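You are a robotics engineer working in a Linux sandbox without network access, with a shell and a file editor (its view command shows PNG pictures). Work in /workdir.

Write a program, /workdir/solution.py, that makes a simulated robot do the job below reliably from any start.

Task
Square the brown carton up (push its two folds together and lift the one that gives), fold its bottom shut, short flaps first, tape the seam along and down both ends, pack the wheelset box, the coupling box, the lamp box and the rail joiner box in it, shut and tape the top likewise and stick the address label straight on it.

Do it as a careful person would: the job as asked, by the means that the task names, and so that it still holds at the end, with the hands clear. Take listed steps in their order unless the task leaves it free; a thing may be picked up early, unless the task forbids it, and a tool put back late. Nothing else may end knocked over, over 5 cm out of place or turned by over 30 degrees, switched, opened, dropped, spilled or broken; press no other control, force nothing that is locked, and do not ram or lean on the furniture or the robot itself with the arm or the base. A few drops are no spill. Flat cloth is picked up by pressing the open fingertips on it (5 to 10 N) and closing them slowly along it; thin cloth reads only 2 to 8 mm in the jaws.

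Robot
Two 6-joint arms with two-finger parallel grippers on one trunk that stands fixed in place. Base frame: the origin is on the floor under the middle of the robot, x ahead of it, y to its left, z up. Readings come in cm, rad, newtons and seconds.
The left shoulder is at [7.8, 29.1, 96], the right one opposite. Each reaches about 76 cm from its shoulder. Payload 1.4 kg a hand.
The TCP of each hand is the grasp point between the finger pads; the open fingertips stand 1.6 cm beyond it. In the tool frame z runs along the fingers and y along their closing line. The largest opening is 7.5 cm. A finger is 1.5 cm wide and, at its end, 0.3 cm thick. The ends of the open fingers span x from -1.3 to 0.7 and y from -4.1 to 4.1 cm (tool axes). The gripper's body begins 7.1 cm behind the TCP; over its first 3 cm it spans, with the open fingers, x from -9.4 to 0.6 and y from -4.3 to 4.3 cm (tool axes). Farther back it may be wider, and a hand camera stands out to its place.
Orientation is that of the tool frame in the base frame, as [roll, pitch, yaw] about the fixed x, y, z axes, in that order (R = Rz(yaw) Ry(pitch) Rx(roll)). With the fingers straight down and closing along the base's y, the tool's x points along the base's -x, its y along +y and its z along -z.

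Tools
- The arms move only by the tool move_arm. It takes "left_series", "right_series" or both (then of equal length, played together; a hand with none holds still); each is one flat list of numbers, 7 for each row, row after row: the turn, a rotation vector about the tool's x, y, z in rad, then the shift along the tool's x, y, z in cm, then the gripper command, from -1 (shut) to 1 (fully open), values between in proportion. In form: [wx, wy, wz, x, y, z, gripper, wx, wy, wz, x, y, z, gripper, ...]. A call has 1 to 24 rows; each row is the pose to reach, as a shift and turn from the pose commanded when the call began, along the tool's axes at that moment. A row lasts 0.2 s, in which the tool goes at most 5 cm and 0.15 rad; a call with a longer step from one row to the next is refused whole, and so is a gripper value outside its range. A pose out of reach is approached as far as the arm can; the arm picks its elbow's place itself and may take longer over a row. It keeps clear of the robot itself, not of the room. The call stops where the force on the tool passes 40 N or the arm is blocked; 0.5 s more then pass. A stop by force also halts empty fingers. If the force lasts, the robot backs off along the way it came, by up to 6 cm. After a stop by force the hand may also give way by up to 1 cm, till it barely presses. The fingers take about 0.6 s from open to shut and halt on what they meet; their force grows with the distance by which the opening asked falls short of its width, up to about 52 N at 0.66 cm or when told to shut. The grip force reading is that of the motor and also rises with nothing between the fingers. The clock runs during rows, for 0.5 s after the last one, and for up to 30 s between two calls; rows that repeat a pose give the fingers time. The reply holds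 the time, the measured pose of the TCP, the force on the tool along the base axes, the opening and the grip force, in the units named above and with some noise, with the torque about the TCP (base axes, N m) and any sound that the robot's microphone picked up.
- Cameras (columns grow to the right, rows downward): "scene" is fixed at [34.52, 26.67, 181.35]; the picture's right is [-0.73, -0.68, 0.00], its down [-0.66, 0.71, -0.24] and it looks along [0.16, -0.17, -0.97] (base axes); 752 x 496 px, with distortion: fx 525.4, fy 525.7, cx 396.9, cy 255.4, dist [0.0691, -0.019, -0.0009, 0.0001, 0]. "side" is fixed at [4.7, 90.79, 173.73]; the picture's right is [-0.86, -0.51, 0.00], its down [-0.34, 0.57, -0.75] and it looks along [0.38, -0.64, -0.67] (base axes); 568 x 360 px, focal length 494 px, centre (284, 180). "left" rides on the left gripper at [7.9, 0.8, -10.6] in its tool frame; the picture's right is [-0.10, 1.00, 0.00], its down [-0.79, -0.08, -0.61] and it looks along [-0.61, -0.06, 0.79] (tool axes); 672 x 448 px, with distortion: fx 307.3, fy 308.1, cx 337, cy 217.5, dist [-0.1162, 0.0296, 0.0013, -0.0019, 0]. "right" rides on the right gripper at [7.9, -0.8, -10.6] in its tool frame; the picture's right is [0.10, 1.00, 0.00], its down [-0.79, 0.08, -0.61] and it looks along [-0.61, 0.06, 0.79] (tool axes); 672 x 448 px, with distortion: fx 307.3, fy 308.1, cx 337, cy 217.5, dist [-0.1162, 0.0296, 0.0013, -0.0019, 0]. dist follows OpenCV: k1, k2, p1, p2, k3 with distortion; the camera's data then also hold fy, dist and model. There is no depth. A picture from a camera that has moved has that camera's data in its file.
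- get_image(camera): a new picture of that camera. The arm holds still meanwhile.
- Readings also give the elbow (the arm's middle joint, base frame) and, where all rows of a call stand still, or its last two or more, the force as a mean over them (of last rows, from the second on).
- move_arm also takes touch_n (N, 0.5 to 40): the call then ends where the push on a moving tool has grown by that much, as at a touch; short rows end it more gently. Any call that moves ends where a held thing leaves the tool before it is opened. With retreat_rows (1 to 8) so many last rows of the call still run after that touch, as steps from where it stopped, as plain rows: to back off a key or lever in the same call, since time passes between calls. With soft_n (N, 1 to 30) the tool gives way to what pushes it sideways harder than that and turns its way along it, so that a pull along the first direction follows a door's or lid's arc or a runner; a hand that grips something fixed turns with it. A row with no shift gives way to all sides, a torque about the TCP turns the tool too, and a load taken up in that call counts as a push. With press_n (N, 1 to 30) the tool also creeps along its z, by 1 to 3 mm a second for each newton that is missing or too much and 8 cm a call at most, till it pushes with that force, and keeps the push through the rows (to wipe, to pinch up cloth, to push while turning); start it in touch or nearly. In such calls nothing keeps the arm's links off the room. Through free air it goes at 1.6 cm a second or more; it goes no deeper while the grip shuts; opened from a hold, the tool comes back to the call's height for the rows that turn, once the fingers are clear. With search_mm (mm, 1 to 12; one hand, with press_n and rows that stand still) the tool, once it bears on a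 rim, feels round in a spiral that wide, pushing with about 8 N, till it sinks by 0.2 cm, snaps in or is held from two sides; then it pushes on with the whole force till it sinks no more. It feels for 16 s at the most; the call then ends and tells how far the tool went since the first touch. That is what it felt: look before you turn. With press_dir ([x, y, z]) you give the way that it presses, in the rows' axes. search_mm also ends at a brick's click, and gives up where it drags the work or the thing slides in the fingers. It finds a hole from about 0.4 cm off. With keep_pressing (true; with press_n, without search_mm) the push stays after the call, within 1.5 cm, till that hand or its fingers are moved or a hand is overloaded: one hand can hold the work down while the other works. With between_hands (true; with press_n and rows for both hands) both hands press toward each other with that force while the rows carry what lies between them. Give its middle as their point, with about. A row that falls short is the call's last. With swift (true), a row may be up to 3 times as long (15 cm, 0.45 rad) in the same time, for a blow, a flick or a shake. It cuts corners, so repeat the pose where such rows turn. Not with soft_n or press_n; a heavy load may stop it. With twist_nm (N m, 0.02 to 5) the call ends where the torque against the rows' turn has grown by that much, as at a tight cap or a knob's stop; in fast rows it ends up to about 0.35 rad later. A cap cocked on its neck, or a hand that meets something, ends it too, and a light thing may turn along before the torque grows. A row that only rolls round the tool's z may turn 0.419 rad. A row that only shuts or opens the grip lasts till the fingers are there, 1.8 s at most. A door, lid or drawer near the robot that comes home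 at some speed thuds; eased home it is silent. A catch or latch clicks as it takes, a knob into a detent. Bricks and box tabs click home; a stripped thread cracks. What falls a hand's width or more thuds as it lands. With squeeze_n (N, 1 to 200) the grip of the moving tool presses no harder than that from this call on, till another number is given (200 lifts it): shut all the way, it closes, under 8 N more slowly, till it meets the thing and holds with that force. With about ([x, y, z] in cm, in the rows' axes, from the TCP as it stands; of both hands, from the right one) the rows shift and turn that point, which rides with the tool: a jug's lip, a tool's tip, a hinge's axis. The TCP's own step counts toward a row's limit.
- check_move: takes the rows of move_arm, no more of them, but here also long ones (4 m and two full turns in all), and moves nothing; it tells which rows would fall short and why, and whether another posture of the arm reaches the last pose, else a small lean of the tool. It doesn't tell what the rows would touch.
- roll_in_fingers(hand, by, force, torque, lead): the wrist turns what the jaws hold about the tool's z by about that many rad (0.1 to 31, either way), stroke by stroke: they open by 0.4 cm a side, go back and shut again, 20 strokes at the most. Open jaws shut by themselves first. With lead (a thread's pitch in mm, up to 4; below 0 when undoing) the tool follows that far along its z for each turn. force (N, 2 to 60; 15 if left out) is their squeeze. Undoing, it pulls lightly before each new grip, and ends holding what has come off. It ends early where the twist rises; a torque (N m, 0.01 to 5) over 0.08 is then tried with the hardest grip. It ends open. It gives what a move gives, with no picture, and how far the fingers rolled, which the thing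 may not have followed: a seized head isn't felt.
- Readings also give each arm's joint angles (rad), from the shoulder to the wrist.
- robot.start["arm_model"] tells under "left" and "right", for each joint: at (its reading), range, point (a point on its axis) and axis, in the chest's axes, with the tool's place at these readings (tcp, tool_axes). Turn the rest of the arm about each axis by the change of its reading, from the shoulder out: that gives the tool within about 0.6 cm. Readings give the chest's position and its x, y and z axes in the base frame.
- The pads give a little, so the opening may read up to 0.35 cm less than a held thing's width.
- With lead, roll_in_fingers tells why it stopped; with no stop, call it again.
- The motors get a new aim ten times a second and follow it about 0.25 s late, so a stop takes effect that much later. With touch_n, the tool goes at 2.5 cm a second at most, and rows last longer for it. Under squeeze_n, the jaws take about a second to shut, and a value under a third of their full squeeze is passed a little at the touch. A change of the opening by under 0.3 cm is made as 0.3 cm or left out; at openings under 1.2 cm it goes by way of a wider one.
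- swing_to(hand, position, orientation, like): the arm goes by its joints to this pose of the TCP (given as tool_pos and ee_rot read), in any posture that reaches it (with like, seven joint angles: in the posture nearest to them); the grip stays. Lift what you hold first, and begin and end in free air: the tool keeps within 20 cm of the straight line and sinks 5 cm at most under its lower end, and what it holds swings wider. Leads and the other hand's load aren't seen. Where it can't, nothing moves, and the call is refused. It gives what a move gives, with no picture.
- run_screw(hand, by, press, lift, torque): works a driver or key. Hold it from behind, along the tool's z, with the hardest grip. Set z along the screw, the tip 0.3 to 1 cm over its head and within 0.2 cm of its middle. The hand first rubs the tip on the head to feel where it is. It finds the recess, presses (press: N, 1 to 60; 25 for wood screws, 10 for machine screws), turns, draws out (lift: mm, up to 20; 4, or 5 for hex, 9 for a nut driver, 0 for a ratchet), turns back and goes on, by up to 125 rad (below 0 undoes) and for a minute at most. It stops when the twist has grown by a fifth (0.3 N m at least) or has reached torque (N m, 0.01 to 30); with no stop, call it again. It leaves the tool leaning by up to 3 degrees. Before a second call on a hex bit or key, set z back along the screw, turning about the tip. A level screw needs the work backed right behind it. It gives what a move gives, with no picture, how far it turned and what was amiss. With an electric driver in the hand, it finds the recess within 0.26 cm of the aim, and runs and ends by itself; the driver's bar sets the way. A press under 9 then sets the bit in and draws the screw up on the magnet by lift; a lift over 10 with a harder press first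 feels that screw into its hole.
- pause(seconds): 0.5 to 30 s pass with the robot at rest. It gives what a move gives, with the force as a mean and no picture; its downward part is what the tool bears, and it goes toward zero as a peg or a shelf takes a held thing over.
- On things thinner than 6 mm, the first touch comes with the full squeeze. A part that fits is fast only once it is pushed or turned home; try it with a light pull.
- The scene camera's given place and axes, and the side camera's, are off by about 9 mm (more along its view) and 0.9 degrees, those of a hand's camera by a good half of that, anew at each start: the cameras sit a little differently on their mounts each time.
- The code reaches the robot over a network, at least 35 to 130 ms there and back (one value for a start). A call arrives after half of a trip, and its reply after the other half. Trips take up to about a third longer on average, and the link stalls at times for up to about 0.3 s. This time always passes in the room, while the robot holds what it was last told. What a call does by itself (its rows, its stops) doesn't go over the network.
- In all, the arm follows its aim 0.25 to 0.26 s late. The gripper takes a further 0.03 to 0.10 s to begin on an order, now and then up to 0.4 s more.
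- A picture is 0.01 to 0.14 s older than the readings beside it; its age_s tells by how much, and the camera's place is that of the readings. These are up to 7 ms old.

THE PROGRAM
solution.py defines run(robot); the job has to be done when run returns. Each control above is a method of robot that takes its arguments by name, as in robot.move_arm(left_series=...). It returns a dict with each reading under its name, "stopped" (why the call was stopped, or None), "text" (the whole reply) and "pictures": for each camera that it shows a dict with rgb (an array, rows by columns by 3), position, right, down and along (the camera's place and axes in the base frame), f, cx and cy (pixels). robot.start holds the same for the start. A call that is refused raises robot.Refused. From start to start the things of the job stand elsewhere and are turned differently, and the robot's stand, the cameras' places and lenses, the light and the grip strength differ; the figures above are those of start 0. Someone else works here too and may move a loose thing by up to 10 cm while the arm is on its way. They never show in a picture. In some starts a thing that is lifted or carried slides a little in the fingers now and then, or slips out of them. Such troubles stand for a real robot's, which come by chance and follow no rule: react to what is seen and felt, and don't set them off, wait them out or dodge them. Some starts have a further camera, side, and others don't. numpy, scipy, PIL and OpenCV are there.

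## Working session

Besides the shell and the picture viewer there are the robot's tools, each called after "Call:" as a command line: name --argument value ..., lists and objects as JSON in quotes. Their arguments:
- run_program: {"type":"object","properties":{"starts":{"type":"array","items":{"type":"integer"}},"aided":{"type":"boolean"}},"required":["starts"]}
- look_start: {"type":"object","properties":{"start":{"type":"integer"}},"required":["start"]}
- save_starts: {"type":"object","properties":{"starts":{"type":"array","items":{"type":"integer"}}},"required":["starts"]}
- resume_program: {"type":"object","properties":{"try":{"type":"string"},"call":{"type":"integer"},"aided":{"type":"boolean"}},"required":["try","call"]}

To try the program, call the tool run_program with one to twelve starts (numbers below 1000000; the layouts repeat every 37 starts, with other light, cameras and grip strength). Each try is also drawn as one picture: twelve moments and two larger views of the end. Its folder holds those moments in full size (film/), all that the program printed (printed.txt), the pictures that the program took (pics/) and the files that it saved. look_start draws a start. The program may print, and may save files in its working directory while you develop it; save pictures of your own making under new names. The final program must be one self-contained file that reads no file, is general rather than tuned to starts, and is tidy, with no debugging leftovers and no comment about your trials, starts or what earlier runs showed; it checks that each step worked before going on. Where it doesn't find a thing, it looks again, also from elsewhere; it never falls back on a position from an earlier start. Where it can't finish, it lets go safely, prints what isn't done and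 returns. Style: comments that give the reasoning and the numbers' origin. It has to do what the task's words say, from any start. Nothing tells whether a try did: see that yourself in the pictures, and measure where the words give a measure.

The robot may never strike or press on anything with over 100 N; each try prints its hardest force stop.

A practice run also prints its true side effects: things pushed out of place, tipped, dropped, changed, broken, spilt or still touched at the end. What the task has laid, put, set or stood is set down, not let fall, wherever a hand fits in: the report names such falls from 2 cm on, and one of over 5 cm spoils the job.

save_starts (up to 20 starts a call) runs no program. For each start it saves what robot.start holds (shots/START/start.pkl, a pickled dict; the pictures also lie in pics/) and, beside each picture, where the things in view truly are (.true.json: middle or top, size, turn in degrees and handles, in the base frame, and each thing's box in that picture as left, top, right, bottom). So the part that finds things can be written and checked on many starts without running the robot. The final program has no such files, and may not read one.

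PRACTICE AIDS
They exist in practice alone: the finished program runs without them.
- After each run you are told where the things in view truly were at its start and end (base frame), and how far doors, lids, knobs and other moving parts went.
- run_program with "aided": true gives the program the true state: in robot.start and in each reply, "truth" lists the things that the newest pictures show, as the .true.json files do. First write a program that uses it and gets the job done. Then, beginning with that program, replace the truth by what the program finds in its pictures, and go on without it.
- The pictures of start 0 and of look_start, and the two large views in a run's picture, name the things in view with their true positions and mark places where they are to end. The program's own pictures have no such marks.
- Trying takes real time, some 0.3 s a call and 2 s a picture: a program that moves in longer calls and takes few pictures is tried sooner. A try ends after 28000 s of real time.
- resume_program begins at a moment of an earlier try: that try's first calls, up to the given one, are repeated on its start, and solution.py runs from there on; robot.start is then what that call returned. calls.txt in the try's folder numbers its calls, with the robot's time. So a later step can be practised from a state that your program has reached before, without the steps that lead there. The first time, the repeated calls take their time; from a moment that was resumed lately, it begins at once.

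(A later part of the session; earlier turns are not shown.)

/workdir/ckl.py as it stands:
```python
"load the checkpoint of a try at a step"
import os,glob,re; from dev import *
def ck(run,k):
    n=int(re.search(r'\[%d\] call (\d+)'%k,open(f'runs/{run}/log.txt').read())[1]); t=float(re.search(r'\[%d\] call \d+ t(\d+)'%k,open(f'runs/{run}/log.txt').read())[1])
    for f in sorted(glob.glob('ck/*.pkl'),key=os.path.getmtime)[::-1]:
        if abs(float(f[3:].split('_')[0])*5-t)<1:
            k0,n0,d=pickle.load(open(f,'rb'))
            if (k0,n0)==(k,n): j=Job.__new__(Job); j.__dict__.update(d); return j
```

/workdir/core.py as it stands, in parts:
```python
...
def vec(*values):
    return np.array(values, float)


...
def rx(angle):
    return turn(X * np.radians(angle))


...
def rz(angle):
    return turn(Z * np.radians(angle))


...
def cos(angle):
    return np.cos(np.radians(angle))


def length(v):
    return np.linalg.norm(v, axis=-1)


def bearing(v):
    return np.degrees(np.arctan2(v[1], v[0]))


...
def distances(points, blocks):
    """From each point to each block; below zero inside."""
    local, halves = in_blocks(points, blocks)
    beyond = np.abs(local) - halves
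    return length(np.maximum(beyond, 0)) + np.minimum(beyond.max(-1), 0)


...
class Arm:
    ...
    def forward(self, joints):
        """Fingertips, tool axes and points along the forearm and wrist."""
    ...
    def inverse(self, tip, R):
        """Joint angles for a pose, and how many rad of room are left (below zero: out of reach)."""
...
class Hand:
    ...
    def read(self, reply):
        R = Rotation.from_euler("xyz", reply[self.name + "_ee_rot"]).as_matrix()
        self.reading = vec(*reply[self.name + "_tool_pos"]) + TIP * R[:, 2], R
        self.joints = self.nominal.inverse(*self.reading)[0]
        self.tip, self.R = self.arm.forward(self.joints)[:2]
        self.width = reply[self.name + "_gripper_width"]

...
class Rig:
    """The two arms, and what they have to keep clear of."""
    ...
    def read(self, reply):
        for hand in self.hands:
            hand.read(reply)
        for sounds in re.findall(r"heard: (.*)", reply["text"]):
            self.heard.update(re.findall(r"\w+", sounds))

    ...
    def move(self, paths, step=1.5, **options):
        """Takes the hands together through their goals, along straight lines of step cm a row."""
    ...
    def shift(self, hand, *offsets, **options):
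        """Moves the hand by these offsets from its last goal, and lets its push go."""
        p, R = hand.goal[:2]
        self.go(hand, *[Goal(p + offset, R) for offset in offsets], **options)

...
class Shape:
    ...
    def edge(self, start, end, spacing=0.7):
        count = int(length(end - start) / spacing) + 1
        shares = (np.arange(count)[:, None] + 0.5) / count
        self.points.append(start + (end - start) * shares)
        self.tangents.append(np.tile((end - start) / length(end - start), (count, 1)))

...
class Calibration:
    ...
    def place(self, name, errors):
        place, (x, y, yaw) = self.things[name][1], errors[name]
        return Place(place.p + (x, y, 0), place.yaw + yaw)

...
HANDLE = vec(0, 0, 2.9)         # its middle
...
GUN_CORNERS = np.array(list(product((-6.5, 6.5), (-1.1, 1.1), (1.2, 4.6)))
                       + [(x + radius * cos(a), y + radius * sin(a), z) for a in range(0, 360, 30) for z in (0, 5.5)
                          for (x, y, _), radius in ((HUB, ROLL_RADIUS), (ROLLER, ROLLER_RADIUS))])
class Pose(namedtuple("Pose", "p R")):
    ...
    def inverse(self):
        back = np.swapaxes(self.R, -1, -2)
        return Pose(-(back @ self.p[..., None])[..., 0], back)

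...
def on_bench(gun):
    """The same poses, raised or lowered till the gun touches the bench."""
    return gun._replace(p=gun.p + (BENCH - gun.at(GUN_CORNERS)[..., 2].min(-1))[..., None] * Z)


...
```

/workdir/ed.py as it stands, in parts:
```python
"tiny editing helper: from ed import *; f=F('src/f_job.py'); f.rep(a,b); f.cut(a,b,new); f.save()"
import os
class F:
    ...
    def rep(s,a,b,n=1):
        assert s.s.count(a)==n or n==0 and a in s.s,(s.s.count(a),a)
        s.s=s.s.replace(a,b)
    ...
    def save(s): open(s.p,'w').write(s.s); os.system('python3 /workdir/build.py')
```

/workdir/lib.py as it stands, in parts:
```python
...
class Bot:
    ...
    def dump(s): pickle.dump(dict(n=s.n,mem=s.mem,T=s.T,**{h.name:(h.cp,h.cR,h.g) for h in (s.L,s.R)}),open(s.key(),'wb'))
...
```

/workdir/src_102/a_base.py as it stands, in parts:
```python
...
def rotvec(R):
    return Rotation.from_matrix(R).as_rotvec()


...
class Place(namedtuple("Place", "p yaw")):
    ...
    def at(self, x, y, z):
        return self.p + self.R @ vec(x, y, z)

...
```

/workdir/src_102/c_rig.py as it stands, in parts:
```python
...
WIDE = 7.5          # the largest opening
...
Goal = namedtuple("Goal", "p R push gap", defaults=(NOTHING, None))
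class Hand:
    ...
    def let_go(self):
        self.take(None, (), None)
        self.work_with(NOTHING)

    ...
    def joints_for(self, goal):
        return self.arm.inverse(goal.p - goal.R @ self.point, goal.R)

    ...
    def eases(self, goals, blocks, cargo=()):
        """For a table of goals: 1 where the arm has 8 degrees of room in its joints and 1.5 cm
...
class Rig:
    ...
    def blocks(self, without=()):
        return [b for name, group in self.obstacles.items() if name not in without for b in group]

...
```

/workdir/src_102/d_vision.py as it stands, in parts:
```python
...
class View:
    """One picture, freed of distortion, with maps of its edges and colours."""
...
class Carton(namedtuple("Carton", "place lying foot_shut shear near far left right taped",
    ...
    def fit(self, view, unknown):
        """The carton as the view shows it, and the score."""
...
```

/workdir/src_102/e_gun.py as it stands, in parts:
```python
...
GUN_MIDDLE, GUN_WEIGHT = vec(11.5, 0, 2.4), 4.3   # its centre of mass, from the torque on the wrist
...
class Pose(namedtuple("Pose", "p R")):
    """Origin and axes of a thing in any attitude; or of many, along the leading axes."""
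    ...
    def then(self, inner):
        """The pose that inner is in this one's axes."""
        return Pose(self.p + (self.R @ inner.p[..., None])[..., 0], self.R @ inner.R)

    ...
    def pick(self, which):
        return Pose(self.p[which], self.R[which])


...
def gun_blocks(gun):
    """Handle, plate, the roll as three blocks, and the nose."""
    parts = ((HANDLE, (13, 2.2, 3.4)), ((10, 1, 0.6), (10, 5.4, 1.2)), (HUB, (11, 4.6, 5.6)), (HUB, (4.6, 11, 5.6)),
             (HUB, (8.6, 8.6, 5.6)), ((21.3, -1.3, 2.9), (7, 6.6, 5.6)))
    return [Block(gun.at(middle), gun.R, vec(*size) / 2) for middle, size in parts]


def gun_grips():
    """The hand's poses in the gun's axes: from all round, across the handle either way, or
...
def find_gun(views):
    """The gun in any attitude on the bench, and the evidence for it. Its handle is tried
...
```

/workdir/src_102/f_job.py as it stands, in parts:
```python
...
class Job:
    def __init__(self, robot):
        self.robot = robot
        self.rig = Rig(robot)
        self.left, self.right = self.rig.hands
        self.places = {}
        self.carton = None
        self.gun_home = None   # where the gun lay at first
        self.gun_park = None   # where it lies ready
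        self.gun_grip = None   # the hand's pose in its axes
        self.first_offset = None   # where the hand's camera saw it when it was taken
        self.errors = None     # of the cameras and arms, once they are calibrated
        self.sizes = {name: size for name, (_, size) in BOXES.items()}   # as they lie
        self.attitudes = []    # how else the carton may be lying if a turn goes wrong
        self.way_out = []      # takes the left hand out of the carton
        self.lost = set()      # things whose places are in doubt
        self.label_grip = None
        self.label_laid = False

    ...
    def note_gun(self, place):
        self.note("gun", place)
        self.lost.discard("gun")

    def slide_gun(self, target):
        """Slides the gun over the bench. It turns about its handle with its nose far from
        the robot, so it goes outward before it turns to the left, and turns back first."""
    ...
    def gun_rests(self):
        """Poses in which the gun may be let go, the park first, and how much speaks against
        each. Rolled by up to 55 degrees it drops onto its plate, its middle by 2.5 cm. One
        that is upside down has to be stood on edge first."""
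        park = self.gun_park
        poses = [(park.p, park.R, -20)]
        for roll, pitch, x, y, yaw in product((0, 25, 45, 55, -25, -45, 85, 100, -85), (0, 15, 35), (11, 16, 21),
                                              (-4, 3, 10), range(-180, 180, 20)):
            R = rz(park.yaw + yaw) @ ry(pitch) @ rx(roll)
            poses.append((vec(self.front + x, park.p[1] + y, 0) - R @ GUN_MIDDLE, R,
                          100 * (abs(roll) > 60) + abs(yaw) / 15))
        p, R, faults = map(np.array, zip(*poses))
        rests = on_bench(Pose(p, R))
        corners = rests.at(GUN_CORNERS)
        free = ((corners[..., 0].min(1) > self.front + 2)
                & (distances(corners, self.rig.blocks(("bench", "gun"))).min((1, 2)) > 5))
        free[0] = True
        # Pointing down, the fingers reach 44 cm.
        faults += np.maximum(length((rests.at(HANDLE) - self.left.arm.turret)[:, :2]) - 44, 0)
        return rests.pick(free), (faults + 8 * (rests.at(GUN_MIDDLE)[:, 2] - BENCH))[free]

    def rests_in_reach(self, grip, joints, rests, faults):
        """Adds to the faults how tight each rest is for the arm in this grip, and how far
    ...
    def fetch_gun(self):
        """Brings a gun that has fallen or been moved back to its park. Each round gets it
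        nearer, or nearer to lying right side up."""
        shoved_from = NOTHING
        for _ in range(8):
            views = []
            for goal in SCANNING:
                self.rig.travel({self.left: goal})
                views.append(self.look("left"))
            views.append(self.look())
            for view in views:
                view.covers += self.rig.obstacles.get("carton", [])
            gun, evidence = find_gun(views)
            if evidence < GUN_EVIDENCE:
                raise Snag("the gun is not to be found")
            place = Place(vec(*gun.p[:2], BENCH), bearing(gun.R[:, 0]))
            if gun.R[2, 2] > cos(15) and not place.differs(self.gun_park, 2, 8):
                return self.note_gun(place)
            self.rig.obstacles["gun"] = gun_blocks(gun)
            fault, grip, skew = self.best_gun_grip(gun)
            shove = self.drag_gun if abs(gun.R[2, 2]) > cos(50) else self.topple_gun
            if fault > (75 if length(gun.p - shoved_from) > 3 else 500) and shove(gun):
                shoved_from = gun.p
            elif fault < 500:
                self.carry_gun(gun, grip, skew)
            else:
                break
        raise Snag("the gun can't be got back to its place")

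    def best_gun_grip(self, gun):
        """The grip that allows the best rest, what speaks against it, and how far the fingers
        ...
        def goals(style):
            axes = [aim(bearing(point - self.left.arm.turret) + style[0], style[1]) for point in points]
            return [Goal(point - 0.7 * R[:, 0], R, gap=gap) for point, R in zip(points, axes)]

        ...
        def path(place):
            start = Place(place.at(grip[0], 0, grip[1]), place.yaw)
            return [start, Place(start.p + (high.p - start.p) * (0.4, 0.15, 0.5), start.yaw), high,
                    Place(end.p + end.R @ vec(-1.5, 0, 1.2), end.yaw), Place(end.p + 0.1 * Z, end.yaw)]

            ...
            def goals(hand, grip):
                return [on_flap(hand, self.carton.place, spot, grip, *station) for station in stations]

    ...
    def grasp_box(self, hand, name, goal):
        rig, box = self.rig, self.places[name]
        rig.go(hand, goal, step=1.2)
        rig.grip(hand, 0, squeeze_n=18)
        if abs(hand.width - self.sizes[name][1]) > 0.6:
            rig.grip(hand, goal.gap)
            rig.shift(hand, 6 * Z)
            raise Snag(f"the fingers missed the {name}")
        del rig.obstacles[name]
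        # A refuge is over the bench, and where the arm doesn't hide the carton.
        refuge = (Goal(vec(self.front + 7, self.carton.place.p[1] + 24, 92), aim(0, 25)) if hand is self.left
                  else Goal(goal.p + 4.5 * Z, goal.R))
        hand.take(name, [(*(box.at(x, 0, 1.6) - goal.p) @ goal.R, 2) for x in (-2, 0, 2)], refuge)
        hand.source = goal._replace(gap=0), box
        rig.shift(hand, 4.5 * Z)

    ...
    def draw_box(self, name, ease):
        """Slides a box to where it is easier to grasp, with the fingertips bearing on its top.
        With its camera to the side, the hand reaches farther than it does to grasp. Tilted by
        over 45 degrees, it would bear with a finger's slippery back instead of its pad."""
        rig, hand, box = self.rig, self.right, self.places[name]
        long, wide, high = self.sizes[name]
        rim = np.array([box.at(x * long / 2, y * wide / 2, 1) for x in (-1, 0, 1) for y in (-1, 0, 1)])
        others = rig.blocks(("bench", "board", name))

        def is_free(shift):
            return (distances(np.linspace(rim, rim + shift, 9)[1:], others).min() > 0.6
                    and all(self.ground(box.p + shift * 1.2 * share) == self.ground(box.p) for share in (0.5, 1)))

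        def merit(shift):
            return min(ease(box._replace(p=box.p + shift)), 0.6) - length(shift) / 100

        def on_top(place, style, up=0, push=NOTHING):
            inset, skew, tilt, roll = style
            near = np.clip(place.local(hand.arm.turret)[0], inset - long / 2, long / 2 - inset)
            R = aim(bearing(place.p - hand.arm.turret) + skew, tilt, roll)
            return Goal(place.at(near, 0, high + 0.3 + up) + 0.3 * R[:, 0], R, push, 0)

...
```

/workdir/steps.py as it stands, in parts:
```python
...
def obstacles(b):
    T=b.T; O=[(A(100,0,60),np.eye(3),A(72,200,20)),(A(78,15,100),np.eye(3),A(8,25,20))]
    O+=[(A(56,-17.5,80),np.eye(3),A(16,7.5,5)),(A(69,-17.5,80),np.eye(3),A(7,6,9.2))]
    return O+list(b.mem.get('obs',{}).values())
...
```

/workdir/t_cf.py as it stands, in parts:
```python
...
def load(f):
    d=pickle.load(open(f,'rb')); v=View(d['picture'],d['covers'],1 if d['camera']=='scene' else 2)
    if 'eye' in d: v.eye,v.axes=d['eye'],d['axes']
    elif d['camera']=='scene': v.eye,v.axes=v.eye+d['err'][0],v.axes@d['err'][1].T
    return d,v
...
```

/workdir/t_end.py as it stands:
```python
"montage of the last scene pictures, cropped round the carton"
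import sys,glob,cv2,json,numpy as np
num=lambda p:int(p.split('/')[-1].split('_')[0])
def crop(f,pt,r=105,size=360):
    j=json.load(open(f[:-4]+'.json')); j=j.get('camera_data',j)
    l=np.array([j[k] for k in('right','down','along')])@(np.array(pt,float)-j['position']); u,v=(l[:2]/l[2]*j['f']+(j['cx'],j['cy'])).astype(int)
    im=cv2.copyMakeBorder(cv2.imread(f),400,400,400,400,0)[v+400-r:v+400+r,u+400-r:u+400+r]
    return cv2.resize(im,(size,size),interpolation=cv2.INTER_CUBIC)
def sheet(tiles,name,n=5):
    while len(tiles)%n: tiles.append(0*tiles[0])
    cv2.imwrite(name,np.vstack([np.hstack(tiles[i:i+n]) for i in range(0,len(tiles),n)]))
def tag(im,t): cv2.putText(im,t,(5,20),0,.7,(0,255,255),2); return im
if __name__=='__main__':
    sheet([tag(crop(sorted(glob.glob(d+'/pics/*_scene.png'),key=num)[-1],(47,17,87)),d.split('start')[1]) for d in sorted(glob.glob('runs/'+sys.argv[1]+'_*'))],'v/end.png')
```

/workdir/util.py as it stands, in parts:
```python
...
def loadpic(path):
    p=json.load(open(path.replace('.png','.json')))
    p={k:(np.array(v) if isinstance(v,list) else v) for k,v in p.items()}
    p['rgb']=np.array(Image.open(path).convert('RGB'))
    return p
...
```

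```bash
cd /workdir && cat > t_1006b.py <<'EOF'
import sys,time,core,util
from ckl import *
from t_end import num
d='runs/102_start1006/pics/'
j=ck('096_start7',7)
print('front',j.front,'park',j.gun_park,'carton',j.carton.place)
def att(g): return 'mid %s yaw %.0f pitch %.0f roll %.0f'%(g.at(GUN_MIDDLE),*Rotation.from_matrix(g.R).as_euler('ZYX',degrees=True))
for n in (274,289,304,348,716):
    views=[View(util.loadpic(d+'%d_left.png'%k),[],2) for k in (n-3,n-1)]+[View(util.loadpic(d+'%d_scene.png'%n),[],1)]
    gun,ev=find_gun(views); print(n,att(gun),'p',gun.p,'ev %.0f'%ev)
    pickle.dump((gun.p,gun.R),open('v/gun%d.pkl'%n,'wb'))
c=j.carton.fit(views[-1],())
print(c)
EOF
python3 t_1006b.py
```

```text
front 40.2283447303087 park Place(p=array([47.7, 50. , 80. ]), yaw=103) carton Place(p=array([48.2, 13.3, 91.8]), yaw=np.float64(-20.305869534612594))
274 mid [63.  55.2 82.6] yaw 153 pitch -3 roll 3 p [73.  49.9 79.6] ev 102
289 mid [52.3 49.7 82.6] yaw 164 pitch -3 roll -0 p [63.2 46.7 79.6] ev 115
304 mid [51.2 47.  82.5] yaw 124 pitch -2 roll 1 p [57.6 37.6 79.7] ev 118
348 mid [51.  47.6 82.5] yaw 124 pitch -2 roll 1 p [57.3 38.1 79.7] ev 118
716 mid [50.9 47.2 82.5] yaw 124 pitch -3 roll 2 p [57.2 37.7 79.6] ev 118
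(Carton(place=Place(p=array([48. , 13.4, 91.8]), yaw=np.float64(-16.34364104915065)), lying=False, foot_shut=False, shear=np.int64(0), near=90, far=90, left=90, right=90, taped={'seam', 'right end', 'left end'}), np.float64(0.42936619153312405))
```

```bash
cd /workdir && cat > t_1006c.py <<'EOF'
import sys,time,core,util
from ckl import *
j=ck('096_start7',7); j.rig.job=None
def att(g): return 'mid %s yaw %.0f pitch %.0f roll %.0f'%(g.at(GUN_MIDDLE),*Rotation.from_matrix(g.R).as_euler('ZYX',degrees=True))
for n in (289,304,348):
    gun=Pose(*pickle.load(open('v/gun%d.pkl'%n,'rb')))
    rig,hand=j.rig,j.left
    hand.let_go(); rig.obstacles['gun']=gun_blocks(gun)
    fault,grip,skew=j.best_gun_grip(gun)
    print(n,att(gun),'fault %.0f'%fault,'grip',grip.p,'z',grip.R[:,2],'y',grip.R[:,1],'skew',np.degrees(rotvec(skew)))
    p,R=gun.then(grip); q=hand.joints_for(Goal(p+4*Z,R))[0]
    rests,faults=j.gun_rests(); f=j.rests_in_reach(grip,q,rests,faults)
    print('   park',f[0],'base',faults[0])
    for k in np.argsort(f)[:6]: print('     ',k,att(rests.pick(k)),'%.0f base %.0f'%(f[k],faults[k]))
    # which grips reach the park
    grips=gun_grips(); tools=gun.then(grips)
    ease=np.min([hand.eases(Goal(tools.p - back * tools.R[..., 2], tools.R, gap=WIDE), rig.blocks(["card"])) for back in (0, 2, 4, 7)], 0)
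    joints, room = hand.joints_for(Goal(tools.p + 4 * Z, tools.R))
    for k in np.flatnonzero(ease>-.3):
        f=j.rests_in_reach(grips.pick(k),joints[k],rests,faults)
        print('      grip',grips.p[k],grips.R[k][:,2],grips.R[k][:,1],'ease %.2f room %.2f'%(ease[k],room[k]),'park %.0f best %.0f'%(f[0],f.min()))
EOF
python3 t_1006c.py
```

```text
Traceback (most recent call last):
  File "/workdir/t_1006c.py", line 10, in <module>
    print(n,att(gun),'fault %.0f'%fault,'grip',grip.p,'z',grip.R[:,2],'y',grip.R[:,1],'skew',np.degrees(rotvec(skew)))
                                               ^^^^^^
AttributeError: 'NoneType' object has no attribute 'p'
```

```bash
cd /workdir && sed -i "s/    print(n,att(gun),'fault %.0f'%fault,'grip'/    if grip is None: print(n,att(gun),'no grip'); continue\n    print(n,att(gun),'fault %.0f'%fault,'grip'/" t_1006c.py && python3 t_1006c.py; cat runs/102_start1006/pics/304_scene.json | tr -d ' \n' | cut -c1-500
```

```text
289 mid [52.3 49.7 82.6] yaw 164 pitch -3 roll -0 no grip
304 mid [51.2 47.  82.5] yaw 124 pitch -2 roll 1 fault 57 grip [2.7 0.  1.5] z [-0.5  0.  -0.9] y [-0. -1. -0.] skew [0. 0. 0.]
   park 1007.3640142583934 base 1.5425970302162924
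      2 mid [51.2 46.  82.4] yaw 103 pitch 0 roll 0 29 base 23
      3 mid [51.2 46.  82.4] yaw 123 pitch 0 roll 0 32 base 28
      4 mid [51.2 46.  82.4] yaw 143 pitch 0 roll 0 38 base 33
      1 mid [51.2 46.  82.4] yaw -77 pitch 0 roll 0 48 base 38
      5 mid [51.2 46.  82.4] yaw -97 pitch 0 roll 0 50 base 40
      858 mid [51.2 53.  85.5] yaw 103 pitch 0 roll -25 59 base 49
      grip [2.7 0.  1.5] [-0.5  0.  -0.9] [-0. -1. -0.] ease 0.23 room 0.13 park 1007 best 29
      grip [-0.4  0.   1.4] [-0.3  0.  -1. ] [0. 1. 0.] ease 0.25 room 0.12 park 1006 best 28
      grip [-0.8  0.   1.5] [-0.5  0.  -0.9] [-0. -1. -0.] ease 0.23 room 0.06 park 1007 best 29
348 mid [51.  47.6 82.5] yaw 124 pitch -2 roll 1 fault 57 grip [2.7 0.  1.5] z [-0.5  0.  -0.9] y [-0. -1. -0.] skew [0. 0. 0.]
   park 1006.9460844120633 base 1.5425970302162924
      2 mid [51.2 46.  82.4] yaw 103 pitch 0 roll 0 29 base 23
      3 mid [51.2 46.  82.4] yaw 123 pitch 0 roll 0 32 base 28
      4 mid [51.2 46.  82.4] yaw 143 pitch 0 roll 0 38 base 33
      1 mid [51.2 46.  82.4] yaw -77 pitch 0 roll 0 49 base 38
      5 mid [51.2 46.  82.4] yaw -97 pitch 0 roll 0 51 base 40
      858 mid [51.2 53.  85.5] yaw 103 pitch 0 roll -25 59 base 49
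      grip [2.7 0.  1.5] [-0.5  0.  -0.9] [-0. -1. -0.] ease 0.23 room 0.11 park 1007 best 29
      grip [-0.4  0.   1.4] [-0.3  0.  -1. ] [0. 1. 0.] ease 0.25 room 0.12 park 1006 best 28
      grip [-0.8  0.   1.5] [-0.5  0.  -0.9] [-0. -1. -0.] ease 0.23 room 0.05 park 1007 best 29
{"position":[28.67,5.86,185.0],"right":[-0.5939,-0.8046,0.0],"down":[-0.7798,0.5756,-0.2461],"along":[0.198,-0.1461,-0.9693],"f":578.4,"cx":396.9,"cy":255.4,"fy":578.8,"dist":[0.0691,-0.019,-0.0009,0.0001,0],"model":"radial","age_s":0.107}
```

View /workdir/runs/102_start1006/pics/304_scene.png

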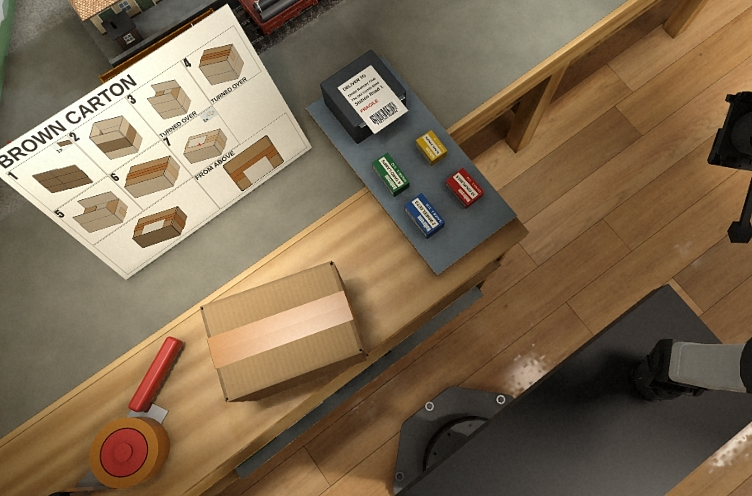

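```bash
cd /workdir && cat > t_fetch2.py <<'EOF'
"dry run of fetch_gun from random falls: python3 t_fetch2.py module first last"
import sys,time,importlib
mod=importlib.import_module(sys.argv[1]); sys.modules['core']=mod; core=mod
from ckl import *
import warnings; warnings.simplefilter('ignore')
def send(rig,goals,**kw):
    for h,rows in goals.items():
        for g in rows:
            q,room=h.joints_for(g); rig.worst=min(rig.worst,room)
        h.joints=q; h.tip,h.R=h.arm.forward(q)[:2]; h.goal=g; h.gap=g.gap; h.width=max(g.gap,2.2)
Rig.send=send; Rig.feel=lambda s,goals,**k:(s.move({h:[g] for h,g in goals.items()}),0)[1]
class V: covers=[]
def att(g): return '(%.0f,%.0f y%.0f r%.0f)'%(*g.at(GUN_MIDDLE)[:2],*Rotation.from_matrix(g.R).as_euler('ZYX',degrees=True)[::2])
class J(Job):
    def look(s,camera='scene'): v=V(); v.covers=[]; return v
    def let_gun_go(s):
        g=Pose(s.left.tip,s.left.R).then(s.gun_grip.inverse()); y,p,r=Rotation.from_matrix(g.R).as_euler('ZYX',degrees=True)
        R=rz(y)@rx(0 if abs(r)<60 else 180 if abs(r)>125 else np.sign(r)*90)
        s.true=on_bench(Pose(g.at(GUN_MIDDLE)-R@GUN_MIDDLE,R)); s.log.append('C'+att(s.true)); super().let_gun_go()
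    def drag_gun(s,gun):
        if not super().drag_gun(gun): return False
        s.true=gun._replace(p=gun.p+s.rig.obstacles['gun'][0].p-gun.at(HANDLE)); s.log.append('D'+att(s.true)); return True
    def topple_gun(s,gun):
        if not super().topple_gun(gun): return False
        R=rz(bearing(gun.R[:,0])); s.true=on_bench(Pose(gun.at(GUN_MIDDLE)-3*gun.R[:,2]*(1,1,0)-R@GUN_MIDDLE,R)); s.log.append('T'+att(s.true)); return True
core.find_gun=lambda views:(j.true,99)
runs=[r.split('/')[1] for r in sorted(glob.glob('runs/09[678]_start*')+glob.glob('runs/084_start*')) if os.path.exists(r+'/log.txt') and '[7] call' in open(r+'/log.txt').read()]
for n in range(int(sys.argv[2]),int(sys.argv[3])):
    rng=np.random.default_rng(n); run='096_start7' if n==0 else runs[rng.integers(len(runs))]
    j=ck(run,7)
    if j is None: continue
    j.__class__=J; j.rig.worst=9; j.log=[]; j.gun_finds=[]
    while True:
        R=rz(rng.uniform(-180,180))@rx(rng.choice([0,0,0,180,180,90]))
        mid=vec(j.front+rng.uniform(6,26),j.carton.place.p[1]+rng.uniform(15,48),0); g=on_bench(Pose(mid-R@GUN_MIDDLE,R))
        if distances(g.at(GUN_CORNERS),j.rig.blocks(('bench','gun'))).min()>1: break
    if n==0: g=Pose(*pickle.load(open('v/gun304.pkl','rb')))
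    j.true=g; t0=time.time(); res='ok'; j.lost.add('gun')
    try: j.fetch_gun()
    except Snag as e: res='SNAG '+str(e)[:30]
    print(n,run,res,'front %.0f'%j.front,att(g),*j.log,'| %.0f s room %.2f'%(time.time()-t0,j.rig.worst),flush=True)
EOF
cp core.py core_old.py
cat > e.py <<'EOF'
from ed import *
f=F('src/f_job.py')
f.rep('''        self.gun_grip = None   # the hand's pose in its axes
''','''        self.gun_grip = None   # the hand's pose in its axes
        self.gun_finds = []    # how it has been found lying since it was lost
''')
f.rep('''        self.lost.discard("gun")

''','''        self.lost.discard("gun")
        self.gun_finds = []

''')
f.rep('''(0, 15, 35), (11, 16, 21),
''','''(0, 15, 35), (6, 11, 16, 21),
''')
f.rep('''        free = ((corners[..., 0].min(1) > self.front + 2)
                & (distances(corners, self.rig.blocks(("bench", "gun"))).min((1, 2)) > 5))
''','''        # Only a gun that is laid flat may stand out over the bench's edge.
        free = (((corners[..., 0].min(1) > self.front + 2) | (R[:, 2, 2] > cos(1)))
                & (distances(corners, self.rig.blocks(("bench", "gun"))).min((1, 2)) > 5))
        for found in self.gun_finds:   # to lay it back there would lead nowhere
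            free &= length(corners - found.at(GUN_CORNERS)).max(1) > 4
''')
f.rep('''            self.rig.obstacles["gun"] = gun_blocks(gun)
            fault''','''            self.rig.obstacles["gun"] = gun_blocks(gun)
            self.gun_finds.append(gun)
            fault''')
f.rep('''        if abs(hand.width - self.sizes[name][1]) > 0.6:
            rig.grip(hand, goal.gap)
            rig.shift(hand, 6 * Z)
''','''        long, wide, high = self.sizes[name]
        if abs(hand.width - wide) > 0.6:
            on_other_face = abs(hand.width - high) < 0.6   # the fingers tell that better than a picture
            rig.grip(hand, goal.gap)
            if on_other_face:
                self.sizes[name] = long, high, wide
                return self.grasp_box(hand, name, goal._replace(p=goal.p + (wide - high) * Z))
            rig.shift(hand, 6 * Z)
''')
f.save()
EOF
python3 e.py; grep -n "^BOXES" -A6 core.py; export OMP_NUM_THREADS=1 OPENBLAS_NUM_THREADS=1; (timeout 560 python3 t_fetch2.py core_old 0 40 > d0.txt 2>&1 &) ; timeout 560 python3 t_fetch2.py core 0 40 > d1.txt 2>&1; cat d0.txt; echo; cat d1.txt
```

```text
36:BOXES = {                     # in the order of packing: colour, then length, width, height
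37-    "wheelset box": ("blue", (7.0, 4.0, 3.4)),
38-    "coupling box": ("red", (6.2, 4.2, 2.4)),
39-    "lamp box": ("green", (7.2, 3.6, 2.8)),
40-    "rail joiner box": ("yellow", (5.2, 3.6, 2.6)),
41-}
42-BOARD = (42.0, 19.0, 1.4)     # carries the boxes and the label feeder
0 096_start7 ok front 40 (51,47 y124 r1) C(51,46 y103 r0) C(45,61 y103 r0) | 8 s room 0.11
1 097_start86 ok front 40 (49,60 y162 r180) D(50,40 y162 r180) C(51,51 y83 r90) C(51,51 y83 r0) C(44,59 y103 r0) | 22 s room 0.07
2 098_start93 ok front 41 (63,31 y-73 r0) C(44,59 y103 r0) | 12 s room 0.06
3 098_start92 ok front 35 (57,48 y-95 r0) D(42,50 y-95 r0) C(41,63 y103 r0) | 5 s room 0.17
4 098_start104 ok front 30 (47,58 y134 r0) C(36,61 y103 r0) | 3 s room 0.04
5 098_start102 ok front 40 (57,38 y111 r180) D(47,50 y111 r180) C(61,58 y103 r0) D(52,51 y103 r0) C(44,59 y103 r0) | 20 s room 0.02
6 097_start84 ok front 42 (56,40 y-56 r180) C(58,46 y-42 r0) C(47,61 y98 r0) | 16 s room 0.06
7 098_start98 ok front 30 (36,56 y-72 r0) C(35,61 y108 r0) | 7 s room 0.06
8 098_start103 ok front 35 (47,54 y175 r0) C(46,53 y118 r0) C(42,61 y98 r0) | 8 s room 0.18
9 097_start84 ok front 42 (60,54 y-77 r90) C(47,61 y98 r0) | 7 s room 0.13
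10 098_start3 ok front 36 (56,68 y5 r0) C(42,66 y103 r0) | 4 s room 0.29
11 096_start3 ok front 36 (54,41 y-0 r0) D(44,45 y-0 r0) C(41,66 y108 r0) | 6 s room 0.14
12 097_start90 ok front 35 (54,32 y-54 r0) C(42,61 y98 r0) | 9 s room 0.21
13 098_start94 ok front 35 (50,55 y113 r90) C(46,53 y98 r0) C(43,61 y98 r0) | 14 s room 0.24
14 096_start32 ok front 30 (50,57 y-50 r180) D(40,43 y-50 r180) C(46,53 y-37 r0) C(37,61 y103 r0) | 18 s room 0.17
15 098_start98 ok front 30 (50,40 y26 r90) C(46,53 y108 r0) C(35,61 y108 r0) | 19 s room 0.31
16 097_start88 ok front 36 (44,40 y-25 r180) C(52,60 y58 r0) C(44,61 y98 r0) | 13 s room 0.11
17 098_start104 ok front 30 (47,40 y-122 r90) C(36,61 y103 r0) | 6 s room 0.20
18 098_start94 ok front 35 (44,39 y-9 r180) C(51,60 y58 r0) C(43,61 y98 r0) | 18 s room 0.08
19 097_start90 ok front 35 (57,46 y-68 r0) D(41,49 y-68 r0) C(42,61 y98 r0) | 8 s room 0.21
20 098_start94 ok front 35 (44,46 y-14 r0) C(43,61 y98 r0) | 6 s room 0.26
21 096_start6 ok front 35 (45,57 y62 r180) D(41,51 y62 r180) C(51,60 y58 r90) C(46,60 y98 r0) C(43,61 y98 r0) | 20 s room 0.17
22 098_start3 SNAG the gun can't be got back to i front 36 (44,62 y-108 r0) C(47,51 y143 r0) C(47,51 y143 r0) C(47,51 y143 r0) C(47,51 y143 r0) C(47,51 y143 r0) C(47,51 y143 r0) C(47,51 y143 r0) C(47,51 y143 r0) | 16 s room 0.09
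23 096_start1 ok front 30 (40,36 y55 r180) D(36,50 y55 r180) C(41,60 y63 r0) C(37,61 y103 r0) | 24 s room 0.06
24 097_start82 ok front 40 (58,45 y-34 r0) C(44,61 y98 r0) | 5 s room 0.21
25 097_start87 ok front 35 (45,41 y-180 r0) C(43,61 y98 r0) | 3 s room 0.04
26 098_start93 SNAG the gun can't be got back to i front 41 (48,52 y-96 r0) C(52,44 y143 r0) C(52,44 y143 r0) C(52,44 y143 r0) C(52,44 y143 r0) C(52,44 y143 r0) C(52,44 y143 r0) C(52,44 y143 r0) C(52,44 y143 r0) | 22 s room 0.06
27 096_start0 ok front 41 (49,40 y-67 r180) D(52,46 y-67 r180) C(57,46 y-42 r0) C(47,61 y98 r0) | 17 s room 0.11
28 098_start102 SNAG the gun can't be got back to i front 40 (64,60 y-162 r90) C(51,44 y123 r0) C(51,44 y123 r0) C(51,44 y123 r0) C(51,44 y123 r0) C(51,44 y123 r0) C(51,44 y123 r0) C(51,44 y123 r0) C(51,44 y123 r0) | 22 s room 0.07
29 098_start98 ok front 30 (46,37 y2 r0) C(35,61 y108 r0) | 6 s room 0.31
30 096_start3 ok front 36 (44,60 y-26 r0) C(41,66 y108 r0) | 7 s room 0.14
31 097_start88 ok front 36 (43,35 y64 r180) D(42,52 y64 r180) C(57,60 y98 r0) C(44,61 y98 r0) | 8 s room -0.10
32 098_start94 ok front 35 (49,39 y26 r0) C(43,61 y98 r0) | 5 s room 0.26
33 098_start94 ok front 35 (57,29 y98 r0) D(47,53 y98 r0) C(43,61 y98 r0) | 8 s room 0.22
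34 096_start1 ok front 30 (41,50 y134 r0) C(37,61 y103 r0) | 7 s room 0.04
35 096_start21 ok front 41 (66,65 y-15 r0) C(44,63 y103 r0) | 3 s room 0.12
36 097_start82 ok front 40 (57,57 y66 r0) C(44,61 y98 r0) | 4 s room 0.25
37 096_start32 ok front 30 (37,52 y58 r180) C(41,60 y63 r0) C(37,61 y103 r0) | 12 s room 0.17
38 096_start5 ok front 30 (51,49 y-90 r0) C(41,53 y103 r0) C(37,61 y103 r0) | 12 s room 0.08
39 098_start99 ok front 41 (49,39 y14 r180) C(57,60 y128 r0) D(53,50 y128 r0) C(52,46 y108 r0) C(45,61 y108 r0) | 29 s room -0.13

0 096_start7 ok front 40 (51,47 y124 r1) C(51,46 y103 r0) C(45,61 y103 r0) | 9 s room 0.11
1 097_start86 ok front 40 (49,60 y162 r180) D(50,40 y162 r180) C(51,51 y83 r90) C(51,51 y83 r0) C(44,59 y103 r0) | 24 s room 0.07
2 098_start93 ok front 41 (63,31 y-73 r0) C(44,59 y103 r0) | 12 s room 0.06
3 098_start92 ok front 35 (57,48 y-95 r0) D(42,50 y-95 r0) C(41,63 y103 r0) | 7 s room 0.17
4 098_start104 ok front 30 (47,58 y134 r0) C(36,61 y103 r0) | 3 s room 0.04
5 098_start102 ok front 40 (57,38 y111 r180) D(47,50 y111 r180) C(61,58 y103 r0) D(52,51 y103 r0) C(44,59 y103 r0) | 22 s room 0.02
6 097_start84 ok front 42 (56,40 y-56 r180) C(58,46 y-42 r0) C(47,61 y98 r0) | 17 s room 0.06
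7 098_start98 ok front 30 (36,56 y-72 r0) C(35,61 y108 r0) | 8 s room 0.06
8 098_start103 ok front 35 (47,54 y175 r0) C(41,53 y118 r0) C(42,61 y98 r0) | 11 s room 0.21
9 097_start84 ok front 42 (60,54 y-77 r90) C(47,61 y98 r0) | 7 s room 0.13
10 098_start3 ok front 36 (56,68 y5 r0) C(42,66 y103 r0) | 6 s room 0.29
11 096_start3 ok front 36 (54,41 y-0 r0) D(44,45 y-0 r0) C(41,66 y108 r0) | 8 s room 0.14
12 097_start90 ok front 35 (54,32 y-54 r0) C(42,61 y98 r0) | 10 s room 0.21
13 098_start94 ok front 35 (50,55 y113 r90) C(46,53 y98 r0) C(43,61 y98 r0) | 14 s room 0.24
14 096_start32 ok front 30 (50,57 y-50 r180) D(40,43 y-50 r180) C(46,53 y-37 r0) C(37,61 y103 r0) | 19 s room 0.17
15 098_start98 ok front 30 (50,40 y26 r90) C(46,53 y108 r0) C(35,61 y108 r0) | 22 s room 0.31
16 097_start88 ok front 36 (44,40 y-25 r180) C(52,60 y58 r0) C(44,61 y98 r0) | 13 s room 0.11
17 098_start104 ok front 30 (47,40 y-122 r90) C(36,61 y103 r0) | 6 s room 0.20
18 098_start94 ok front 35 (44,39 y-9 r180) C(51,60 y58 r0) C(43,61 y98 r0) | 20 s room 0.08
19 097_start90 ok front 35 (57,46 y-68 r0) D(41,49 y-68 r0) C(42,61 y98 r0) | 9 s room 0.21
20 098_start94 ok front 35 (44,46 y-14 r0) C(43,61 y98 r0) | 6 s room 0.26
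21 096_start6 ok front 35 (45,57 y62 r180) D(41,51 y62 r180) C(51,60 y58 r90) C(46,60 y98 r0) C(43,61 y98 r0) | 22 s room 0.17
22 098_start3 ok front 36 (44,62 y-108 r0) C(42,58 y123 r0) C(42,66 y103 r0) | 8 s room 0.12
23 096_start1 ok front 30 (40,36 y55 r180) D(36,50 y55 r180) C(41,60 y63 r0) C(37,61 y103 r0) | 25 s room 0.06
24 097_start82 ok front 40 (58,45 y-34 r0) C(44,61 y98 r0) | 6 s room 0.21
25 097_start87 ok front 35 (45,41 y-180 r0) C(43,61 y98 r0) | 4 s room 0.04
26 098_start93 ok front 41 (48,52 y-96 r0) C(47,51 y123 r0) C(47,51 y103 r0) C(44,59 y103 r0) | 14 s room 0.06
27 096_start0 ok front 41 (49,40 y-67 r180) D(52,46 y-67 r180) C(57,46 y-42 r0) C(47,61 y98 r0) | 18 s room 0.11
28 098_start102 ok front 40 (64,60 y-162 r90) C(51,44 y123 r0) C(46,51 y103 r0) C(44,59 y103 r0) | 14 s room 0.06
29 098_start98 ok front 30 (46,37 y2 r0) C(35,61 y108 r0) | 7 s room 0.31
30 096_start3 ok front 36 (44,60 y-26 r0) C(41,66 y108 r0) | 8 s room 0.14
31 097_start88 ok front 36 (43,35 y64 r180) D(42,52 y64 r180) C(57,60 y98 r0) C(44,61 y98 r0) | 9 s room -0.10
32 098_start94 ok front 35 (49,39 y26 r0) C(43,61 y98 r0) | 6 s room 0.26
33 098_start94 ok front 35 (57,29 y98 r0) D(47,53 y98 r0) C(43,61 y98 r0) | 9 s room 0.22
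34 096_start1 ok front 30 (41,50 y134 r0) C(37,61 y103 r0) | 8 s room 0.04
35 096_start21 ok front 41 (66,65 y-15 r0) C(44,63 y103 r0) | 4 s room 0.12
36 097_start82 ok front 40 (57,57 y66 r0) C(44,61 y98 r0) | 6 s room 0.25
37 096_start32 ok front 30 (37,52 y58 r180) C(41,60 y63 r0) C(37,61 y103 r0) | 14 s room 0.17
38 096_start5 ok front 30 (51,49 y-90 r0) C(41,53 y103 r0) C(37,61 y103 r0) | 13 s room 0.08
39 098_start99 ok front 41 (49,39 y14 r180) C(57,60 y128 r0) D(53,50 y128 r0) C(47,53 y108 r0) C(45,61 y108 r0) | 33 s room -0.13
```

```bash
cd /workdir && cp core.py solution.py; export OMP_NUM_THREADS=1 OPENBLAS_NUM_THREADS=1; (nohup timeout 1500 python3 t_fetch2.py core 40 140 > d1.txt 2>&1 &)
```

```text
(no output)
```

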